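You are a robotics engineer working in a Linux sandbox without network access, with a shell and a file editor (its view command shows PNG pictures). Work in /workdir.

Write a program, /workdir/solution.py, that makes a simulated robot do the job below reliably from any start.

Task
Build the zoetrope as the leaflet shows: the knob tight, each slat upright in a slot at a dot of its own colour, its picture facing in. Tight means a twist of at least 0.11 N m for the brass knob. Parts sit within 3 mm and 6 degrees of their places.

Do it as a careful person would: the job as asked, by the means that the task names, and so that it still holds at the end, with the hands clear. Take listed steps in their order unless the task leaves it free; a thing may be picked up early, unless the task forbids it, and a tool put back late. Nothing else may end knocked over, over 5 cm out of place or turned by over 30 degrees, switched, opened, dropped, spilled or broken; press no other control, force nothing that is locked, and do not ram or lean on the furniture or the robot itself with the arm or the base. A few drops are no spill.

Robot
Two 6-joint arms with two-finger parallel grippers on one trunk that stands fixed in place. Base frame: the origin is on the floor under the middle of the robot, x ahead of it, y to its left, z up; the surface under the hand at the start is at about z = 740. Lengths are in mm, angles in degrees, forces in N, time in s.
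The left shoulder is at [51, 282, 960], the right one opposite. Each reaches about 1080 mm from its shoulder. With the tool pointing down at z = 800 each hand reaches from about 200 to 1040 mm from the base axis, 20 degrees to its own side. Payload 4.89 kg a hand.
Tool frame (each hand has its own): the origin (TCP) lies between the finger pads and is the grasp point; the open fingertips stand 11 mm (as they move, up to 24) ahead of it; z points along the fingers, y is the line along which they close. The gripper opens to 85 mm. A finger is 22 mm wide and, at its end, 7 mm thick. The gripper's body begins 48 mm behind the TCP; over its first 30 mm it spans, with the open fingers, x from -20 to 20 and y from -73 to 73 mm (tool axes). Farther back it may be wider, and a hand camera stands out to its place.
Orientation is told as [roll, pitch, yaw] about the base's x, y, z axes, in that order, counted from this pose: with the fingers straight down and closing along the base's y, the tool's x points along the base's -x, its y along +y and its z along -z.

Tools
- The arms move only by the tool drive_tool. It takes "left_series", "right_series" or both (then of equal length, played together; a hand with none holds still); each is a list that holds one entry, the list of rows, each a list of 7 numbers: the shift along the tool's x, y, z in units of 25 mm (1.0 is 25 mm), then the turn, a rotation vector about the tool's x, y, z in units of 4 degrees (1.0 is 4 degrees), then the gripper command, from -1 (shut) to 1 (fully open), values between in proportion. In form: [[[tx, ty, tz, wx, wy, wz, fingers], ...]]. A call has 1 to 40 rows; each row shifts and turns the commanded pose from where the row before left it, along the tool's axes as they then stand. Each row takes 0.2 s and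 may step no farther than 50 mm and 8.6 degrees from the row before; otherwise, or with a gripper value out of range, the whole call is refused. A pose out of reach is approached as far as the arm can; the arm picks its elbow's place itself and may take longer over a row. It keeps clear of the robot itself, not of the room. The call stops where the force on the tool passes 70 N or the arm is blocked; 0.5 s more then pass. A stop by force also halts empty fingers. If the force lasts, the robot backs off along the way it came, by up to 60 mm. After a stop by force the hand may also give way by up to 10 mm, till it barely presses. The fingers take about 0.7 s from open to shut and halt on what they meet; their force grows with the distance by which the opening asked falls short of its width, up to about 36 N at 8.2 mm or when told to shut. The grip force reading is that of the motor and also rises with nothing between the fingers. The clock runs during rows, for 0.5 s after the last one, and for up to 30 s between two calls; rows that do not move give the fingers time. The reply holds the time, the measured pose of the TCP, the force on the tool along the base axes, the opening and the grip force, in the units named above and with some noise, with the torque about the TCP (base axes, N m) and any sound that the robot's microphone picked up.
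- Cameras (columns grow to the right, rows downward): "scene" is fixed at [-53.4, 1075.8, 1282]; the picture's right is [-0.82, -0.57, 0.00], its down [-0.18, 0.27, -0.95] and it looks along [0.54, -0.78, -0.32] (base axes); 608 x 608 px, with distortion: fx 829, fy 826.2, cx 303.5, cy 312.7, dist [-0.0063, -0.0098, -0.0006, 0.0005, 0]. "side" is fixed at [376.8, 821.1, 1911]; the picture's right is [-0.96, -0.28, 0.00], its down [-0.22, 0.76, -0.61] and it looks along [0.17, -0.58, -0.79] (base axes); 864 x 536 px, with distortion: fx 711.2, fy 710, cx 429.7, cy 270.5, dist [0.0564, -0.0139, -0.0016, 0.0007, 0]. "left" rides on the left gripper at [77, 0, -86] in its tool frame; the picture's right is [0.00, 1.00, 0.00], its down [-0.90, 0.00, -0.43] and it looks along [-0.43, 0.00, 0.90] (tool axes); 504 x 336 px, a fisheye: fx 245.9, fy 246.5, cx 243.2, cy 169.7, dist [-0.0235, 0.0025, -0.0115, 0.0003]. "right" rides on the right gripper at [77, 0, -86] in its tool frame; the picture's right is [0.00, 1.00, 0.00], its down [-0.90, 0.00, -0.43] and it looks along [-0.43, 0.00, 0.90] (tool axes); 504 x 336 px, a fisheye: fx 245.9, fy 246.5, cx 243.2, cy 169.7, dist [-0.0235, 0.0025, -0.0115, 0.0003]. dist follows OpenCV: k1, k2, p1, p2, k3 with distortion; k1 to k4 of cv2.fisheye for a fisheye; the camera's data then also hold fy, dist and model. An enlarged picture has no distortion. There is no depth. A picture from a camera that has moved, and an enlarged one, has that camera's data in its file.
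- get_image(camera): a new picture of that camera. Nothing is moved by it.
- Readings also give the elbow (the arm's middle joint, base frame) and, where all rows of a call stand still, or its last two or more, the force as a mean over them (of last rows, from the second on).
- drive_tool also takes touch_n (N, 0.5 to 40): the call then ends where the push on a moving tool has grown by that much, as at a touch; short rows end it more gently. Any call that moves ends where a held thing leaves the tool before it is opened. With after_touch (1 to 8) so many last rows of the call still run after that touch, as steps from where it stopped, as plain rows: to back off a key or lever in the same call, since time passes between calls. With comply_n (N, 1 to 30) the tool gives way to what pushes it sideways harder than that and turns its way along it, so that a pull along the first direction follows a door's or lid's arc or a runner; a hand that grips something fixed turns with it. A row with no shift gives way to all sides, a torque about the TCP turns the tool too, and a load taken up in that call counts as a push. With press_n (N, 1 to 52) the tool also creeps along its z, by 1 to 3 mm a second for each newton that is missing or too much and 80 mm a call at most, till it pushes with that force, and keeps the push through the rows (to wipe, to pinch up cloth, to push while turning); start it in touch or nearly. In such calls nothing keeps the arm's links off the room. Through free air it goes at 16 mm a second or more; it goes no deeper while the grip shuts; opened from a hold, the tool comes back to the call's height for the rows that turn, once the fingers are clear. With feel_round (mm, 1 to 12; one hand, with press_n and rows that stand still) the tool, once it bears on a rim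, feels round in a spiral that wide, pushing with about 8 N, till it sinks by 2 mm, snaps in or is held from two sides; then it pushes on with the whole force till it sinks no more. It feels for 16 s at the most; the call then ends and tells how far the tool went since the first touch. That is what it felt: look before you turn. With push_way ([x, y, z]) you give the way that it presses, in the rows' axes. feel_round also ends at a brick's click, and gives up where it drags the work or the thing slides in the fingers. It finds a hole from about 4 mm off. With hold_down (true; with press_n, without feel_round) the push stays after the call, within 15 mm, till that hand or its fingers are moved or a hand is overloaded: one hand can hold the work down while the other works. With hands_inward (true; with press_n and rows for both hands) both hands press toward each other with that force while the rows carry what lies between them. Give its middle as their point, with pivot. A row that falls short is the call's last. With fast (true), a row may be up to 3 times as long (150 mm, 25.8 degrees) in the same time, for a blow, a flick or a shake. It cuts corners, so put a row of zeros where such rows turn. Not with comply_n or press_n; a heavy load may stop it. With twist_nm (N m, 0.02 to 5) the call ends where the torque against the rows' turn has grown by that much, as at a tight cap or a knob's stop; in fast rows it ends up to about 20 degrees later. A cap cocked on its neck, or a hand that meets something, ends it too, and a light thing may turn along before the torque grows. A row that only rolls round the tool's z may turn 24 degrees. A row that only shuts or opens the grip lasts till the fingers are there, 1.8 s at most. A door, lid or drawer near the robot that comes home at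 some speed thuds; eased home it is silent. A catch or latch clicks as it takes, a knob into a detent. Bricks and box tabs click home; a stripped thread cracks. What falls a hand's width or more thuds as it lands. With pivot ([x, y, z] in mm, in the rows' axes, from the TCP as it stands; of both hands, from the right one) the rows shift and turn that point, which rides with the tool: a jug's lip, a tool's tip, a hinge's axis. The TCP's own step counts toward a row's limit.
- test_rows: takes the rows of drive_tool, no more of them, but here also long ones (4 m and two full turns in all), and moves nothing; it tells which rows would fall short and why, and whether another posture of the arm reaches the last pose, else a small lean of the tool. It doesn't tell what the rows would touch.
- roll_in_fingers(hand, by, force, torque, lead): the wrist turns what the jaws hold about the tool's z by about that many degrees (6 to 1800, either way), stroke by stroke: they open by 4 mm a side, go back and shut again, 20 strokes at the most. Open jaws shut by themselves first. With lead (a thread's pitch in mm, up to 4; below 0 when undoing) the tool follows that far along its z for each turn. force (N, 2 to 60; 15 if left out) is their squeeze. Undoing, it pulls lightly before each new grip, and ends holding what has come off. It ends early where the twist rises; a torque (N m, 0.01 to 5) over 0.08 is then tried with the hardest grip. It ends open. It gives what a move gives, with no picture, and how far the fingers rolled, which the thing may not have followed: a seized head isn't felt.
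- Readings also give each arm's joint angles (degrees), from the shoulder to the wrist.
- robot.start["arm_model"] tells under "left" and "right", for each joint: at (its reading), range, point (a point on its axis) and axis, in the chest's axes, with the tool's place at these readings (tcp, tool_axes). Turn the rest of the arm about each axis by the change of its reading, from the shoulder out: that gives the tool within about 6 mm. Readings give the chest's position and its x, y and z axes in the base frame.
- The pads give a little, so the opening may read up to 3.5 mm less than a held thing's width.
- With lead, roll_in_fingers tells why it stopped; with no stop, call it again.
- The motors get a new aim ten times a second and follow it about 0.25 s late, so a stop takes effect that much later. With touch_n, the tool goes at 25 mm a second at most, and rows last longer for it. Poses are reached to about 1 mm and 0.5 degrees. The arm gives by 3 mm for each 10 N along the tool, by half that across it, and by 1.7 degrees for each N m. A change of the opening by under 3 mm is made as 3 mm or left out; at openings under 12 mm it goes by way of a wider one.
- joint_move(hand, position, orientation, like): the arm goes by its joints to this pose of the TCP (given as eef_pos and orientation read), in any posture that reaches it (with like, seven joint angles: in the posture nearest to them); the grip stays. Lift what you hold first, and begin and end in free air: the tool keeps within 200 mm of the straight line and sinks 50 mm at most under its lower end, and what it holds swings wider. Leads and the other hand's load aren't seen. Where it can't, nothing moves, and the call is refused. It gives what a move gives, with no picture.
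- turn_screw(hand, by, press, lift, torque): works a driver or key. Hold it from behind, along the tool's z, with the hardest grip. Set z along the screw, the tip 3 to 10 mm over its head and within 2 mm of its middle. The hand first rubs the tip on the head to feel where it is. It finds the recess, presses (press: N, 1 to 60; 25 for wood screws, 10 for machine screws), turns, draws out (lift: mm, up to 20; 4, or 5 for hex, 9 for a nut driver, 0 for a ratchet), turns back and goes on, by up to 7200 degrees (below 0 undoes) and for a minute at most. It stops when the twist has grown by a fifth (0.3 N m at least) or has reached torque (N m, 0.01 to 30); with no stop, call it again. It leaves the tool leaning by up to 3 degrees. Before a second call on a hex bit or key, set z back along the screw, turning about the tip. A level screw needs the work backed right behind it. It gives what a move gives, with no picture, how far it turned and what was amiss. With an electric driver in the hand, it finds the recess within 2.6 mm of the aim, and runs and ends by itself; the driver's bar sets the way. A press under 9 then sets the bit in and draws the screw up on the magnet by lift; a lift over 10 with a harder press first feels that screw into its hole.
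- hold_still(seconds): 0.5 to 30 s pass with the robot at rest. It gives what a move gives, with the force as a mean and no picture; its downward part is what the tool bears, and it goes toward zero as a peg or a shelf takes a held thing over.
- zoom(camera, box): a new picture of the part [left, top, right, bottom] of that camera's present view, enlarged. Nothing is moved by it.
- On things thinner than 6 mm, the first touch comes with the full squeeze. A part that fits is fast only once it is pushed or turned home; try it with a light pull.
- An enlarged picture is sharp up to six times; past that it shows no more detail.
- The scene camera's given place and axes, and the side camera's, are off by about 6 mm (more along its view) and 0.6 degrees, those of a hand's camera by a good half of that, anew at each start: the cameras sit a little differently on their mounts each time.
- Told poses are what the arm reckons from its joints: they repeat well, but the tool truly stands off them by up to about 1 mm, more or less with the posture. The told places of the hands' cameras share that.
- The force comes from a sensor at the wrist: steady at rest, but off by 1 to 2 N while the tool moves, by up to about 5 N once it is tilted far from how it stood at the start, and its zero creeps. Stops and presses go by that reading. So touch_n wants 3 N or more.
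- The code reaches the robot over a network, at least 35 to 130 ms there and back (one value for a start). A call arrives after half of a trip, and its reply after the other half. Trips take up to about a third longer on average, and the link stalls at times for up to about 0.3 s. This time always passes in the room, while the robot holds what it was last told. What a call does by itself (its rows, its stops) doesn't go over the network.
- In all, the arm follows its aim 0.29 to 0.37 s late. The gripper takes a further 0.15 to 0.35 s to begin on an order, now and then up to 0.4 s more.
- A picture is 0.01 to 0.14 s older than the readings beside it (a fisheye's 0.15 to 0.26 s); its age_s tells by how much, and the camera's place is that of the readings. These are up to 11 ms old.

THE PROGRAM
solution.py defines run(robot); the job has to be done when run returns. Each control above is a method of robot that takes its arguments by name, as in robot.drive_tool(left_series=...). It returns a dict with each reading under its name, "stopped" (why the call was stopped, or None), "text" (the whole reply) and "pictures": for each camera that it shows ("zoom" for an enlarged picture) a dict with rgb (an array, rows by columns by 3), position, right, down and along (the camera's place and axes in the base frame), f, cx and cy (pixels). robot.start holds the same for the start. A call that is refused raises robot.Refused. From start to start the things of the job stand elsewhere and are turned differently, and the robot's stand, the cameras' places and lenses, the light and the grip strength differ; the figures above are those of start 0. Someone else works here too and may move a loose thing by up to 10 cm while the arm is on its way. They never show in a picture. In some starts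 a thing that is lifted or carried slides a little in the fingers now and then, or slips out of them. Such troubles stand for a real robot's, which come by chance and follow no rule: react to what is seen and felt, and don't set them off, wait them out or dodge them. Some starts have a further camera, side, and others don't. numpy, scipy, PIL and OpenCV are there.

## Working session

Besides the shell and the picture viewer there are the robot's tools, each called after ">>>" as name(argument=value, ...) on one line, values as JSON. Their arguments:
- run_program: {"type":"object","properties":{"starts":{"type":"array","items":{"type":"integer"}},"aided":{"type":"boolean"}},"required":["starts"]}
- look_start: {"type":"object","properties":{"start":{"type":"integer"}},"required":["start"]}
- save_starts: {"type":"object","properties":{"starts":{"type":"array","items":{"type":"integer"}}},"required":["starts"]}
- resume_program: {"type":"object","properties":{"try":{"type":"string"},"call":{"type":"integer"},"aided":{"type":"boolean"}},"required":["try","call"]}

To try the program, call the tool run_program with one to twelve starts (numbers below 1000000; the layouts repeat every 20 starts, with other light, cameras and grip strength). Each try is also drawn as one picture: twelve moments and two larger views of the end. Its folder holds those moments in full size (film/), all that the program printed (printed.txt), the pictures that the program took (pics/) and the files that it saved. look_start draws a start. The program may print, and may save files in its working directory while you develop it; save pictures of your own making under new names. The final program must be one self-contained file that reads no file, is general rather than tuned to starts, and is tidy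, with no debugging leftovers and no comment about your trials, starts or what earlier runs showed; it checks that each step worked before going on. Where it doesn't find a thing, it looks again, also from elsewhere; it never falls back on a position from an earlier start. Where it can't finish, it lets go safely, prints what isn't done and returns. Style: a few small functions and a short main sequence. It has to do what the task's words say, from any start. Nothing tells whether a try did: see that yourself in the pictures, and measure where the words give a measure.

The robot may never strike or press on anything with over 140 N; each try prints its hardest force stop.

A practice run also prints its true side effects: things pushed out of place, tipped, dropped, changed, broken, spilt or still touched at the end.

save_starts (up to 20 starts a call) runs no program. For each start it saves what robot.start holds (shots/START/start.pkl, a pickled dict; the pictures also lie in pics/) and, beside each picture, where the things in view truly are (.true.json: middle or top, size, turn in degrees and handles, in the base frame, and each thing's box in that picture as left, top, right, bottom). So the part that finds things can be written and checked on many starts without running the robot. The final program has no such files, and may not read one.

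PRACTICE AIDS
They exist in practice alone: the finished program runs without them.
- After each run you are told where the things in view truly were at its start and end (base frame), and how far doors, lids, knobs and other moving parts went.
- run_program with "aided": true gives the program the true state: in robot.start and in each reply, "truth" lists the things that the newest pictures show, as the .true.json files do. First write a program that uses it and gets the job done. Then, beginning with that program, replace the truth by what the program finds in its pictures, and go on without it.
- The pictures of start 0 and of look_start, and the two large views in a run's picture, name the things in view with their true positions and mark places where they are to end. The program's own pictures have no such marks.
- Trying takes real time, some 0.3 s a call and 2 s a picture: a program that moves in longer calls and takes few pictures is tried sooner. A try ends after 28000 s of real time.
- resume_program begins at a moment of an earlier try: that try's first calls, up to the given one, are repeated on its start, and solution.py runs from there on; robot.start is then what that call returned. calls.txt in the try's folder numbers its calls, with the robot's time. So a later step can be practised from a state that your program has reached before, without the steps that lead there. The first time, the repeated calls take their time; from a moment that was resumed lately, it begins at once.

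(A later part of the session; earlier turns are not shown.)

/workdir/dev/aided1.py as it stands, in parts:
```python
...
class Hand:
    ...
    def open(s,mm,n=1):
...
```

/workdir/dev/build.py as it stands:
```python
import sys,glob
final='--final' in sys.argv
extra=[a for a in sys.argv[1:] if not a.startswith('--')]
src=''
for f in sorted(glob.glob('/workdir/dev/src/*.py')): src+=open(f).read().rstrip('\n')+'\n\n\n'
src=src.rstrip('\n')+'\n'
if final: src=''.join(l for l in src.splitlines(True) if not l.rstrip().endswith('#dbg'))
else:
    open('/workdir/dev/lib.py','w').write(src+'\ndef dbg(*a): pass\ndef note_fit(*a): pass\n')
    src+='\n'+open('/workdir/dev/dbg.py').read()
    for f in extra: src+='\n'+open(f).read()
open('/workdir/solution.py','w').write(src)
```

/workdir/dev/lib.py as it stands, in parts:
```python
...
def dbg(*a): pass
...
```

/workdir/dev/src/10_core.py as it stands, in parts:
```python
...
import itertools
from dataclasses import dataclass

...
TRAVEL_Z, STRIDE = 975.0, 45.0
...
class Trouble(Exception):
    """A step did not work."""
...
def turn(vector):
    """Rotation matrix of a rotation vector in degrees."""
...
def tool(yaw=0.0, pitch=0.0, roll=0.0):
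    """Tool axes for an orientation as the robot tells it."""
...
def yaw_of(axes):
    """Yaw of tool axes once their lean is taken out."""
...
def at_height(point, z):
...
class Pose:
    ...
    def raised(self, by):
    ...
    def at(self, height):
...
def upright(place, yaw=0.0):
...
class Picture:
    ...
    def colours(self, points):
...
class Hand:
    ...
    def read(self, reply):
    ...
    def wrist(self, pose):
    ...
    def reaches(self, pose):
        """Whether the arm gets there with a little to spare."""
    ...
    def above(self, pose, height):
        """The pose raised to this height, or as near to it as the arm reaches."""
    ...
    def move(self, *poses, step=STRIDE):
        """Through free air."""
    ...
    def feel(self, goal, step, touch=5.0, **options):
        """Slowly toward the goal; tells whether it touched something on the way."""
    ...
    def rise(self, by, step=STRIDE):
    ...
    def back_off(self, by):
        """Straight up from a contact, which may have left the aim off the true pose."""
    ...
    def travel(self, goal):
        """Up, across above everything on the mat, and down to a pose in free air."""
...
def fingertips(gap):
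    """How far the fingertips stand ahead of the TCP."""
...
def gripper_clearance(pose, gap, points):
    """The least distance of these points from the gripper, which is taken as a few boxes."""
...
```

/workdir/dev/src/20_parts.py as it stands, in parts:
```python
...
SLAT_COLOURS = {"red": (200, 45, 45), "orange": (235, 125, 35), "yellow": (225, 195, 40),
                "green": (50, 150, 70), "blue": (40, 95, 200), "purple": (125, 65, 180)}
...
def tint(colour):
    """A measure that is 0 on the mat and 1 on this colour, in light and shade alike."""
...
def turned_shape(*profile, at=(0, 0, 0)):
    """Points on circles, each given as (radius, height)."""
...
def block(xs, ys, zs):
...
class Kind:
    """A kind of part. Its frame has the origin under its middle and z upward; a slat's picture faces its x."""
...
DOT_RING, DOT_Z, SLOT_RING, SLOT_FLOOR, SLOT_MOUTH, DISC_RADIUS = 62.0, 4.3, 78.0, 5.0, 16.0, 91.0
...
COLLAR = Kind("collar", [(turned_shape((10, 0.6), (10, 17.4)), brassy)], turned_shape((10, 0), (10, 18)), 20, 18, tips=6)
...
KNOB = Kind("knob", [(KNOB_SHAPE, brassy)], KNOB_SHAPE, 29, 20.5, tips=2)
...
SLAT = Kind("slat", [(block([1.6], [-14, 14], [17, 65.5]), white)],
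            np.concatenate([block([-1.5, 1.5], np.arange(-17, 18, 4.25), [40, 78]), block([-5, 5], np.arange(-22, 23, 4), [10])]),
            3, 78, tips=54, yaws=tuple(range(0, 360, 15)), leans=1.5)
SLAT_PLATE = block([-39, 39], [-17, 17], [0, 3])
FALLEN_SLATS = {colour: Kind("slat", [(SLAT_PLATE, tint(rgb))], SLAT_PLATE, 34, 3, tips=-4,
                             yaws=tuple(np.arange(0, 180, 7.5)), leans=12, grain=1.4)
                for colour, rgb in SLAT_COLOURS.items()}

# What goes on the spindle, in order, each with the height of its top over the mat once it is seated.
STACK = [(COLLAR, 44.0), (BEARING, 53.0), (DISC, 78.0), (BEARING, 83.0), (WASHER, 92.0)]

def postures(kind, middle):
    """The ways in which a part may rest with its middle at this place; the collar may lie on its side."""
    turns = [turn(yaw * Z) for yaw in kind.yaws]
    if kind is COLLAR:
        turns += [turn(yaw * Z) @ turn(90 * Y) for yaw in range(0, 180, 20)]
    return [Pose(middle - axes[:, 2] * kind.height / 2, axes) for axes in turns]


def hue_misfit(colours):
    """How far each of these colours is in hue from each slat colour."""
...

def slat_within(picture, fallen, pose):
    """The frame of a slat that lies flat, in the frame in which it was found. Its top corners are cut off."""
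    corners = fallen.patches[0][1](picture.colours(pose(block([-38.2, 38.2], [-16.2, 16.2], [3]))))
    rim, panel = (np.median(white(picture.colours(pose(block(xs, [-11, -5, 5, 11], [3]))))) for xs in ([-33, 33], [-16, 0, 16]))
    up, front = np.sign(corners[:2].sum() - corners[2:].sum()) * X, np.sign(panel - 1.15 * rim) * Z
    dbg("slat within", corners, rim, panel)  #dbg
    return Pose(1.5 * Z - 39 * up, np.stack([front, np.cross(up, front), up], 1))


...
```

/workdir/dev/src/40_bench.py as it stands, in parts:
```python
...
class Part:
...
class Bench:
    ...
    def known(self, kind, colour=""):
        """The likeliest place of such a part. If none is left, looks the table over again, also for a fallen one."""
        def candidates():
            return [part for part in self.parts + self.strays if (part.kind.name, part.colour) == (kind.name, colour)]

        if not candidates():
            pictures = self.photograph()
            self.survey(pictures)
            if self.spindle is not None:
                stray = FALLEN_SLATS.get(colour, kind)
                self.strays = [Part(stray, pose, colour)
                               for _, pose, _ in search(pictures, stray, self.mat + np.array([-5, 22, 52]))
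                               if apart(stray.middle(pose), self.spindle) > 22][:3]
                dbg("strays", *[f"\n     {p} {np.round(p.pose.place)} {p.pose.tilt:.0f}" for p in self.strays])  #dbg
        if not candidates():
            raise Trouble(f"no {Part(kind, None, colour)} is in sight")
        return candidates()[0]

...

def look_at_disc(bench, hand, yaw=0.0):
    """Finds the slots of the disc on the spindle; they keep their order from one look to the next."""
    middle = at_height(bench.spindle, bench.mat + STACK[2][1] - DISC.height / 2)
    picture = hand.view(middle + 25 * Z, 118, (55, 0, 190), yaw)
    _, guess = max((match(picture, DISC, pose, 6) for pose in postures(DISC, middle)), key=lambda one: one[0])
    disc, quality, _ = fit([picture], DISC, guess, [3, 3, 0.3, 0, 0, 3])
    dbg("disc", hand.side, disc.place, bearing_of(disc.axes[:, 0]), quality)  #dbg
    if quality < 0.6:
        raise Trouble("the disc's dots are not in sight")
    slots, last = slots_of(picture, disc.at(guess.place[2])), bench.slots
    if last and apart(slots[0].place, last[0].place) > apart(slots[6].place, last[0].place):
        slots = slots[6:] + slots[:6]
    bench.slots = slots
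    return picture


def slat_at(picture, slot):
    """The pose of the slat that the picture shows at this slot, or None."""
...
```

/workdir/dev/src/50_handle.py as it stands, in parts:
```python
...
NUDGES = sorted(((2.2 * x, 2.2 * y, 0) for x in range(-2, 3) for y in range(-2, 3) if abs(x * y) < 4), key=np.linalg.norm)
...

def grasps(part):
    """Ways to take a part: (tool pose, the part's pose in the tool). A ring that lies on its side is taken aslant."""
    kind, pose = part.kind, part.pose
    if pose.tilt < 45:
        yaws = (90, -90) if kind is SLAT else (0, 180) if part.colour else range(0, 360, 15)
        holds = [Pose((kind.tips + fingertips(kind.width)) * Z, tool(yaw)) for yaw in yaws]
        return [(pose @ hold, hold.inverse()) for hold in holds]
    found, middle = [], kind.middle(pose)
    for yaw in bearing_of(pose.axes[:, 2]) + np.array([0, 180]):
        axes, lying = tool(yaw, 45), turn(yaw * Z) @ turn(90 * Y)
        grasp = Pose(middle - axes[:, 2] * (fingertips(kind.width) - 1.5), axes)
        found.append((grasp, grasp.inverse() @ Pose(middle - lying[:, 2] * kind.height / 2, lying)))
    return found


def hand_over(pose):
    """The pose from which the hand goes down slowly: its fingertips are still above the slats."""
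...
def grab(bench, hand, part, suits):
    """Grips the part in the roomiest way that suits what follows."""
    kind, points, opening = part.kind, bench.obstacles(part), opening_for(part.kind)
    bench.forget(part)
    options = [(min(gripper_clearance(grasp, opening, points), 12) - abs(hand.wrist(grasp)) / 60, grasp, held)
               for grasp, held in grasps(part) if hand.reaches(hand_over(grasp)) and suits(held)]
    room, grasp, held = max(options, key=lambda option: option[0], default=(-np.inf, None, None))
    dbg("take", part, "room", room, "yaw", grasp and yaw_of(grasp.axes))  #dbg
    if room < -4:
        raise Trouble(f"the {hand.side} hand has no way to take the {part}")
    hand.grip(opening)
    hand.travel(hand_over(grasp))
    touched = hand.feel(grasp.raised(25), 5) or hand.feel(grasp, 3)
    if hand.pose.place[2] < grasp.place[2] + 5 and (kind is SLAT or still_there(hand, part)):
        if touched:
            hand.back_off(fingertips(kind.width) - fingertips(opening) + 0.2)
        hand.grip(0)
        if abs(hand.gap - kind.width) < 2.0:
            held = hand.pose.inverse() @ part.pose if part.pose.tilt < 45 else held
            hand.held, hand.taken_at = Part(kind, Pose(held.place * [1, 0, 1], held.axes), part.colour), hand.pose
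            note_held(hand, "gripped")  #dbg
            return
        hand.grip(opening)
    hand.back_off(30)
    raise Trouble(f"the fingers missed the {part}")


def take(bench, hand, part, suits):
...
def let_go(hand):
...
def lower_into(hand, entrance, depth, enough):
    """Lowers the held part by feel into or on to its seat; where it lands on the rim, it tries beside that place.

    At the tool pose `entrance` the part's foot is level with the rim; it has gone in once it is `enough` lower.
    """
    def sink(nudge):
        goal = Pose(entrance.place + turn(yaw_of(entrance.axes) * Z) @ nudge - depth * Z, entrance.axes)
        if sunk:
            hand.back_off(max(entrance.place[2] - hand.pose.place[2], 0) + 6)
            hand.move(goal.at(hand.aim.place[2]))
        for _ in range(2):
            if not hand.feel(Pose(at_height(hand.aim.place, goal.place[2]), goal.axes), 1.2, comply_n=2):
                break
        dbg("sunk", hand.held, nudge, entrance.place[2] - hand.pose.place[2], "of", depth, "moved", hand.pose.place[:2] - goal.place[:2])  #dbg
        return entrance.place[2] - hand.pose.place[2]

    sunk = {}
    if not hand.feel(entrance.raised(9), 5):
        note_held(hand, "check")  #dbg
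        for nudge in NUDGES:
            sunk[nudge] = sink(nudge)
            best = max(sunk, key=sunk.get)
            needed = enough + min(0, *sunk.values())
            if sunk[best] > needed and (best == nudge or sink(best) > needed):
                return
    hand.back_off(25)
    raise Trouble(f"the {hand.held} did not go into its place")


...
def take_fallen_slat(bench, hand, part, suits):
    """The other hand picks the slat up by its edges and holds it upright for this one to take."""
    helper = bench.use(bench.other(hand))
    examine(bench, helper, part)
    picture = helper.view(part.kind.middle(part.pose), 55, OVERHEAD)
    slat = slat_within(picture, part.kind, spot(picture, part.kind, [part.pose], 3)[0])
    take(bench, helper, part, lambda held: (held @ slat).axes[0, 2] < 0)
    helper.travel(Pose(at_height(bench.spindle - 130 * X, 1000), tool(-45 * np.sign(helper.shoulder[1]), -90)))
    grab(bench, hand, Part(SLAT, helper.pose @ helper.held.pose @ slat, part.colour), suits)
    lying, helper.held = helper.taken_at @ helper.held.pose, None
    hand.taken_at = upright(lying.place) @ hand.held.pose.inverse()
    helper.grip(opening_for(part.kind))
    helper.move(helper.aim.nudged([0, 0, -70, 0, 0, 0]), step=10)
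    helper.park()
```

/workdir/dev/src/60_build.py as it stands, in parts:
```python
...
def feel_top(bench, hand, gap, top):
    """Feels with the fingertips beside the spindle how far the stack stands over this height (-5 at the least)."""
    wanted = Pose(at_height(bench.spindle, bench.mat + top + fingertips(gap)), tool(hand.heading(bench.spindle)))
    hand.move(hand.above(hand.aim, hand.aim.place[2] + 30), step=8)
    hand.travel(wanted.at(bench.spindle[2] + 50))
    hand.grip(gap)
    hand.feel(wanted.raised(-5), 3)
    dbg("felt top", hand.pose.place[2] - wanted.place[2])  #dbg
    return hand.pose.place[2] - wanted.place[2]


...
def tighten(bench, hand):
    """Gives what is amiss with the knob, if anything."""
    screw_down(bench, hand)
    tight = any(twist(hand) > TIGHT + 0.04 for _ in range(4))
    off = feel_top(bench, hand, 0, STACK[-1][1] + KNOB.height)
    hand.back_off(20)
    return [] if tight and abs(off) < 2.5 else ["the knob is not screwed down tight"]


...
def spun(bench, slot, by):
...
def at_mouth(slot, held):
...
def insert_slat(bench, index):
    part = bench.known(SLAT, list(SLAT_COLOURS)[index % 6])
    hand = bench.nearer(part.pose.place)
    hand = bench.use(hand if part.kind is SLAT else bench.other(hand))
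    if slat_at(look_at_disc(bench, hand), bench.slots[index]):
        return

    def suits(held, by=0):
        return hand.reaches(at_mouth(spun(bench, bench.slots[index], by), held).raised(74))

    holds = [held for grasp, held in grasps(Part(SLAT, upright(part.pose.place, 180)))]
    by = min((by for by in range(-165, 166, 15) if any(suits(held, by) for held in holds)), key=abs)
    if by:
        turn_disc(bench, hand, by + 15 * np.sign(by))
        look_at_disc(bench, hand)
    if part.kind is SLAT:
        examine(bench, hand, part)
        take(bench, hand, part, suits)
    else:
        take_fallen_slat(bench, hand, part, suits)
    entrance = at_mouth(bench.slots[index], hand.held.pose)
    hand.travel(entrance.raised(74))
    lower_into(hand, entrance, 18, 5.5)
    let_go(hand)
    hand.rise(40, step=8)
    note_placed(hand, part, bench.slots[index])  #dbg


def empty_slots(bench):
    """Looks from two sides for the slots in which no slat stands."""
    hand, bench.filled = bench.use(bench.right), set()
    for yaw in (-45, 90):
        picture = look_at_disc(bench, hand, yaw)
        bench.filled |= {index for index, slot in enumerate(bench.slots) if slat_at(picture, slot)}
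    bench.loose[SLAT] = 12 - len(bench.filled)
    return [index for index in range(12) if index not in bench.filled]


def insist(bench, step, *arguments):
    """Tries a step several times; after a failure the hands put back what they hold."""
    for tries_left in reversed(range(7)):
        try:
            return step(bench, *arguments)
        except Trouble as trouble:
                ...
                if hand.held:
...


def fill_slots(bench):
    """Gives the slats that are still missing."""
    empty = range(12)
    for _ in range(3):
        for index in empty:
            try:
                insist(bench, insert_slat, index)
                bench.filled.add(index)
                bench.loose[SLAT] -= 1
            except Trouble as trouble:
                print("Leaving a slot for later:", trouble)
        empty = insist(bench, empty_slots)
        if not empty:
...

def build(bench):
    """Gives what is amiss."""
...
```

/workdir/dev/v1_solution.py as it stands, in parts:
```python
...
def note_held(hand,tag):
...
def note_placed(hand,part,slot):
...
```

```bash
cd /workdir; cp -r dev/src dev/src_v3; python - <<'E'
import re
def sub(f,a,b,n=1):
    p='/workdir/dev/src/'+f; s=open(p).read(); assert s.count(a)>=1,(f,a); open(p,'w').write(s.replace(a,b) if n==0 else s.replace(a,b,n))
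sub('10_core.py','from dataclasses import dataclass','from dataclasses import dataclass, replace')
sub('20_parts.py','3, 78, tips=54, yaws','3, 78, tips=34, yaws')
sub('20_parts.py','''FALLEN_SLATS = {colour: Kind("slat", [(SLAT_PLATE, tint(rgb))], SLAT_PLATE, 34, 3, tips=-4,
                             yaws=tuple(np.arange(0, 180, 7.5)), leans=12, grain=1.4)
                for colour, rgb in SLAT_COLOURS.items()}
''','')
sub('20_parts.py','''def postures(kind, middle):''','''def fallen(kind, colour):
    """The kind as it lies after a fall: off its stand and perhaps leaning on something; a slat lies on a face."""
    if kind is not SLAT:
        return replace(kind, stands=0, leans=12)
    return Kind("slat", [(SLAT_PLATE, tint(SLAT_COLOURS[colour]))], SLAT_PLATE, 34, 3, tips=-4,
                yaws=tuple(np.arange(0, 180, 7.5)), leans=12, grain=1.4)


def postures(kind, middle):''')
sub('20_parts.py','    if kind is COLLAR:\n','    if kind.name == COLLAR.name:\n')
sub('20_parts.py','''def slat_within(picture, fallen, pose):
    """The frame of a slat that lies flat, in the frame in which it was found. Its top corners are cut off."""
    corners = fallen.patches''','''def slat_within(picture, kind, pose):
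    """The frame of a slat that lies flat, in the frame in which it was found. Its top corners are cut off."""
    corners = kind.patches''')
s=open('/workdir/dev/src/20_parts.py').read()
s+='''

def filled_slots(picture, disc, slots):
    """The slots over which the picture shows the top of a slat of their colour."""
    mat = np.median(picture.colours(disc(turned_shape((DISC_RADIUS, SLOT_FLOOR + SLAT.height)))), axis=0)
    filled = set()
    for index, (slot, rgb) in enumerate(zip(slots, itertools.cycle(SLAT_COLOURS.values()))):
        top = picture.colours(slot(block(range(-6, 10), range(-12, 13, 4), [SLAT.height])))
        if np.mean((hue_misfit(top).argmin(1) == index % 6) & (tint(rgb)(top) > tint(rgb)(mat) + 0.3)) > 0.12:
            filled.add(index)
    return filled
'''
open('/workdir/dev/src/20_parts.py','w').write(s)
sub('40_bench.py','stray = FALLEN_SLATS.get(colour, kind)','stray = fallen(kind, colour)')
s=open('/workdir/dev/src/40_bench.py').read()
s=s[:s.index('    bench.slots = slots\n')]+'''    bench.slots, bench.filled = slots, filled_slots(picture, disc, slots)
    bench.loose[SLAT] = len(slots) - len(bench.filled)
    dbg("filled", sorted(bench.filled))  #dbg
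'''
s=s.replace('''def look_at_disc(bench, hand, yaw=0.0):
    """Finds the slots of the disc on the spindle; they keep their order from one look to the next."""''','''def look_at_disc(bench, hand):
    """Finds the slots of the disc on the spindle, in the same order each time, and which of them are filled."""''').replace('(55, 0, 190), yaw)','(55, 0, 190))')
open('/workdir/dev/src/40_bench.py','w').write(s)

sub('50_handle.py','''def grasps(part):
    """Ways to take a part: (tool pose, the part's pose in the tool). A ring that lies on its side is taken aslant."""
    kind, pose = part.kind, part.pose
    if pose.tilt < 45:
        yaws = (90, -90) if kind is SLAT else (0, 180) if part.colour else range(0, 360, 15)
        holds = [Pose((kind.tips + fingertips(kind.width)) * Z, tool(yaw)) for yaw in yaws]
''','''def grasps(part):
    """Ways to take a part: (tool pose, the part's pose in the tool). A ring that lies on its side is taken aslant."""
    kind, pose = part.kind, part.pose
    if pose.tilt < 45:
        depth = (kind.tips + fingertips(kind.width)) * Z
        if kind is SLAT:
            holds = [Pose(depth + higher * Z, tool(yaw)) for yaw in (90, -90) for higher in (0, 20, 32)]
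        elif part.colour:
            holds = [Pose(depth + along * X, tool(yaw)) for yaw in (0, 180) for along in range(-24, 25, 12)]
        else:
            holds = [Pose(depth, tool(yaw)) for yaw in range(0, 360, 15)]
''')
sub('50_handle.py','''    options = [(min(gripper_clearance(grasp, opening, points), 12) - abs(hand.wrist(grasp)) / 60, grasp, held)
               for grasp, held in grasps(part) if hand.reaches(hand_over(grasp)) and suits(held)]
    room, grasp, held = max(options, key=lambda option: option[0], default=(-np.inf, None, None))
    dbg("take", part, "room", room, "yaw", grasp and yaw_of(grasp.axes))  #dbg
    if room < -4:
        raise Trouble(f"the {hand.side} hand has no way to take the {part}")
''','''
    def merit(grasp, held):
        return (min(gripper_clearance(grasp, opening, points), 8) - abs(hand.wrist(grasp)) / 60
                - 30 * abs(grasp.axes[2, 1]) - np.linalg.norm(held.place) / -4)

    options = [(grasp, held) for grasp, held in grasps(part)
               if hand.reaches(hand_over(grasp)) and gripper_clearance(grasp, opening, points) > -1 and suits(held)]
    if not options:
        raise Trouble(f"the {hand.side} hand has no way to take the {part}")
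    grasp, held = max(options, key=lambda option: merit(*option))
    dbg("take", part, "room", gripper_clearance(grasp, opening, points), "yaw", yaw_of(grasp.axes), held.place)  #dbg
'''.replace('/ -4','/ 4'))
sub('50_handle.py','''    def sink(nudge):
        goal = Pose(entrance.place + turn(yaw_of(entrance.axes) * Z) @ nudge - depth * Z, entrance.axes)
        if sunk:
            hand.back_off(max(entrance.place[2] - hand.pose.place[2], 0) + 6)
            hand.move(goal.at(hand.aim.place[2]))
        for _ in range(2):
            if not hand.feel(Pose(at_height(hand.aim.place, goal.place[2]), goal.axes), 1.2, comply_n=2):
                break
        dbg("sunk", hand.held, nudge, entrance.place[2] - hand.pose.place[2], "of", depth, "moved", hand.pose.place[:2] - goal.place[:2])  #dbg
        return entrance.place[2] - hand.pose.place[2]

    sunk = {}
    if not hand.feel(entrance.raised(9), 5):
        note_held(hand, "check")  #dbg
        for nudge in NUDGES:
            sunk[nudge] = sink(nudge)
            best = max(sunk, key=sunk.get)
            needed = enough + min(0, *sunk.values())
            if sunk[best] > needed and (best == nudge or sink(best) > needed):
                return
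    hand.back_off(25)
''','''    def now():
        return entrance.place[2] - hand.pose.place[2]

    def sink(nudge):
        goal = Pose(entrance.place + turn(yaw_of(entrance.axes) * Z) @ nudge - depth * Z, entrance.axes)
        if sunk or hand.stopped:
            hand.back_off(now() - min([*sunk.values(), now()]) + (6 if len(sunk) > 1 else 6 + enough))
            hand.move(goal.at(hand.aim.place[2]))
        for _ in range(2):
            touched = hand.feel(Pose(at_height(hand.aim.place, goal.place[2]), goal.axes), 1.2, comply_n=2)
            if not touched or now() > max(enough, depth - 10):
                break
        dbg("sunk", hand.held, nudge, now(), "of", depth, "moved", hand.pose.place[:2] - goal.place[:2])  #dbg
        return now()

    sunk = {}
    hand.feel(entrance.raised(9), 5)
    for nudge in NUDGES:
        sunk[nudge] = sink(nudge)
        best = max(sunk, key=sunk.get)
        needed = min(enough, min(sunk.values()) + 0.7 * enough)
        if sunk[best] > needed and (best == nudge or sink(best) > needed):
            return
    hand.back_off(25)
''')
sub('50_handle.py','''    At the tool pose `entrance` the part's foot is level with the rim; it has gone in once it is `enough` lower.
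''','''    At the tool pose `entrance` the part's foot is level with the rim; it has gone in once it is `enough` lower.
    If it has slid in the fingers, the highest landing tells where the rim is.
''')
sub('50_handle.py','''    take(bench, helper, part, lambda held: (held @ slat).axes[0, 2] < 0)
''','''    take(bench, helper, part, lambda held: (held @ slat).axes[0, 2] < 0 and (held @ slat).place[0] < 55)
''')
sub('50_handle.py','''    grab(bench, hand, Part(SLAT, helper.pose @ helper.held.pose @ slat, part.colour), suits)
''','''    slat = helper.held.pose @ slat
    grab(bench, hand, Part(SLAT, helper.pose @ slat, part.colour),
         lambda held: suits(held) and held.place[2] - fingertips(SLAT.width) > slat.place[0] + 14)
''')

sub('60_build.py','''    """Feels with the fingertips beside the spindle how far the stack stands over this height (-5 at the least)."""''','''    """Feels with the fingertips beside the spindle how far the stack stands over this height."""''')
sub('60_build.py','''    hand.feel(wanted.raised(-5), 3)
    dbg("felt top", hand.pose.place[2] - wanted.place[2])  #dbg
    return hand.pose.place[2] - wanted.place[2]
''','''    touched = hand.feel(wanted.raised(-7), 3)
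    dbg("felt top", hand.pose.place[2] - wanted.place[2], touched)  #dbg
    return hand.pose.place[2] - wanted.place[2] if touched else -np.inf
''')
sub('60_build.py','off = feel_top(bench, hand, 0, STACK[-1][1] + KNOB.height)','off = feel_top(bench, hand, 0, STACK[-1][1] + KNOB.height - 2)')
sub('60_build.py','''    if slat_at(look_at_disc(bench, hand), bench.slots[index]):
        return
''','''    look_at_disc(bench, hand)
    if index in bench.filled:
        return
''')
sub('60_build.py','''    hand.travel(entrance.raised(74))
    lower_into(hand, entrance, 18, 5.5)
    let_go(hand)
    hand.rise(40, step=8)
    note_placed(hand, part, bench.slots[index])  #dbg
''','''    hand.travel(hand.above(entrance, TRAVEL_Z))
    lower_into(hand, entrance, 22, 9.5)
    let_go(hand)
    hand.rise(50, step=8)
    note_placed(hand, part, bench.slots[index])  #dbg
    look_at_disc(bench, hand)
    if index not in bench.filled:
        raise Trouble(f"the {part} does not stand in its slot")
''')
sub('60_build.py','''        return hand.reaches(at_mouth(spun(bench, bench.slots[index], by), held).raised(74))

    holds = [held for grasp, held in grasps(Part(SLAT, upright(part.pose.place, 180)))]
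''','''        return hand.reaches(at_mouth(spun(bench, bench.slots[index], by), held).at(TRAVEL_Z - 15))

    holds = [held for _, held in grasps(Part(SLAT, upright(part.pose.place)))]
''')
s=open('/workdir/dev/src/60_build.py').read()
a=s.index('def empty_slots'); b=s.index('def insist'); s=s[:a]+s[b:]
a=s.index('def fill_slots'); b=s.index('def build')
s=s[:a]+'''def fill_slots(bench):
    """Gives the slats that are still missing; one that cannot be had now is tried again after the others."""
    for index in list(range(12)) * 3:
        try:
            if index not in bench.filled:
                insist(bench, insert_slat, index)
        except Trouble as trouble:
            print("Leaving a slot for later:", trouble)
    return [f"a {list(SLAT_COLOURS)[index % 6]} slat is not in its slot" for index in range(12) if index not in bench.filled]


'''+s[b:]
open('/workdir/dev/src/60_build.py','w').write(s)
E
python dev/build.py; python -c "import solution" ; rm -f debug.txt; grep -n "slat_at\|FALLEN" dev/src/*
```

```text
(no output)
```

```bash
cd /workdir; cat > dev/ed.py <<'E'
def sub(f,a,b):
    p='/workdir/dev/src/'+f; s=open(p).read(); assert s.count(a)==1,(f,s.count(a),a); open(p,'w').write(s.replace(a,b))
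def cut(f,a,b,new=''):
    p='/workdir/dev/src/'+f; s=open(p).read(); i=s.index(a); j=s.index(b,i) if b else len(s); open(p,'w').write(s[:i]+new+s[j:])
E
python - <<'E'
import sys; sys.path.insert(0,'/workdir/dev'); from ed import *
sub('50_handle.py','+ (6 if len(sunk) > 1 else 6 + enough))','+ enough + 5)')
sub('20_parts.py','''        if np.mean((hue_misfit(top).argmin(1) == index % 6) & (tint(rgb)(top) > tint(rgb)(mat) + 0.3)) > 0.12:
''','''        share = np.mean((hue_misfit(top).argmin(1) == index % 6) & (tint(rgb)(top) > tint(rgb)(mat) + 0.3))
        if 0.04 < share < 0.22: dbg("DOUBTFUL slot", index, share)  #dbg
        if share > 0.1:
''')
E
python dev/build.py; python -c "import solution" ; rm -f debug.txt
```

```text
(no output)
```

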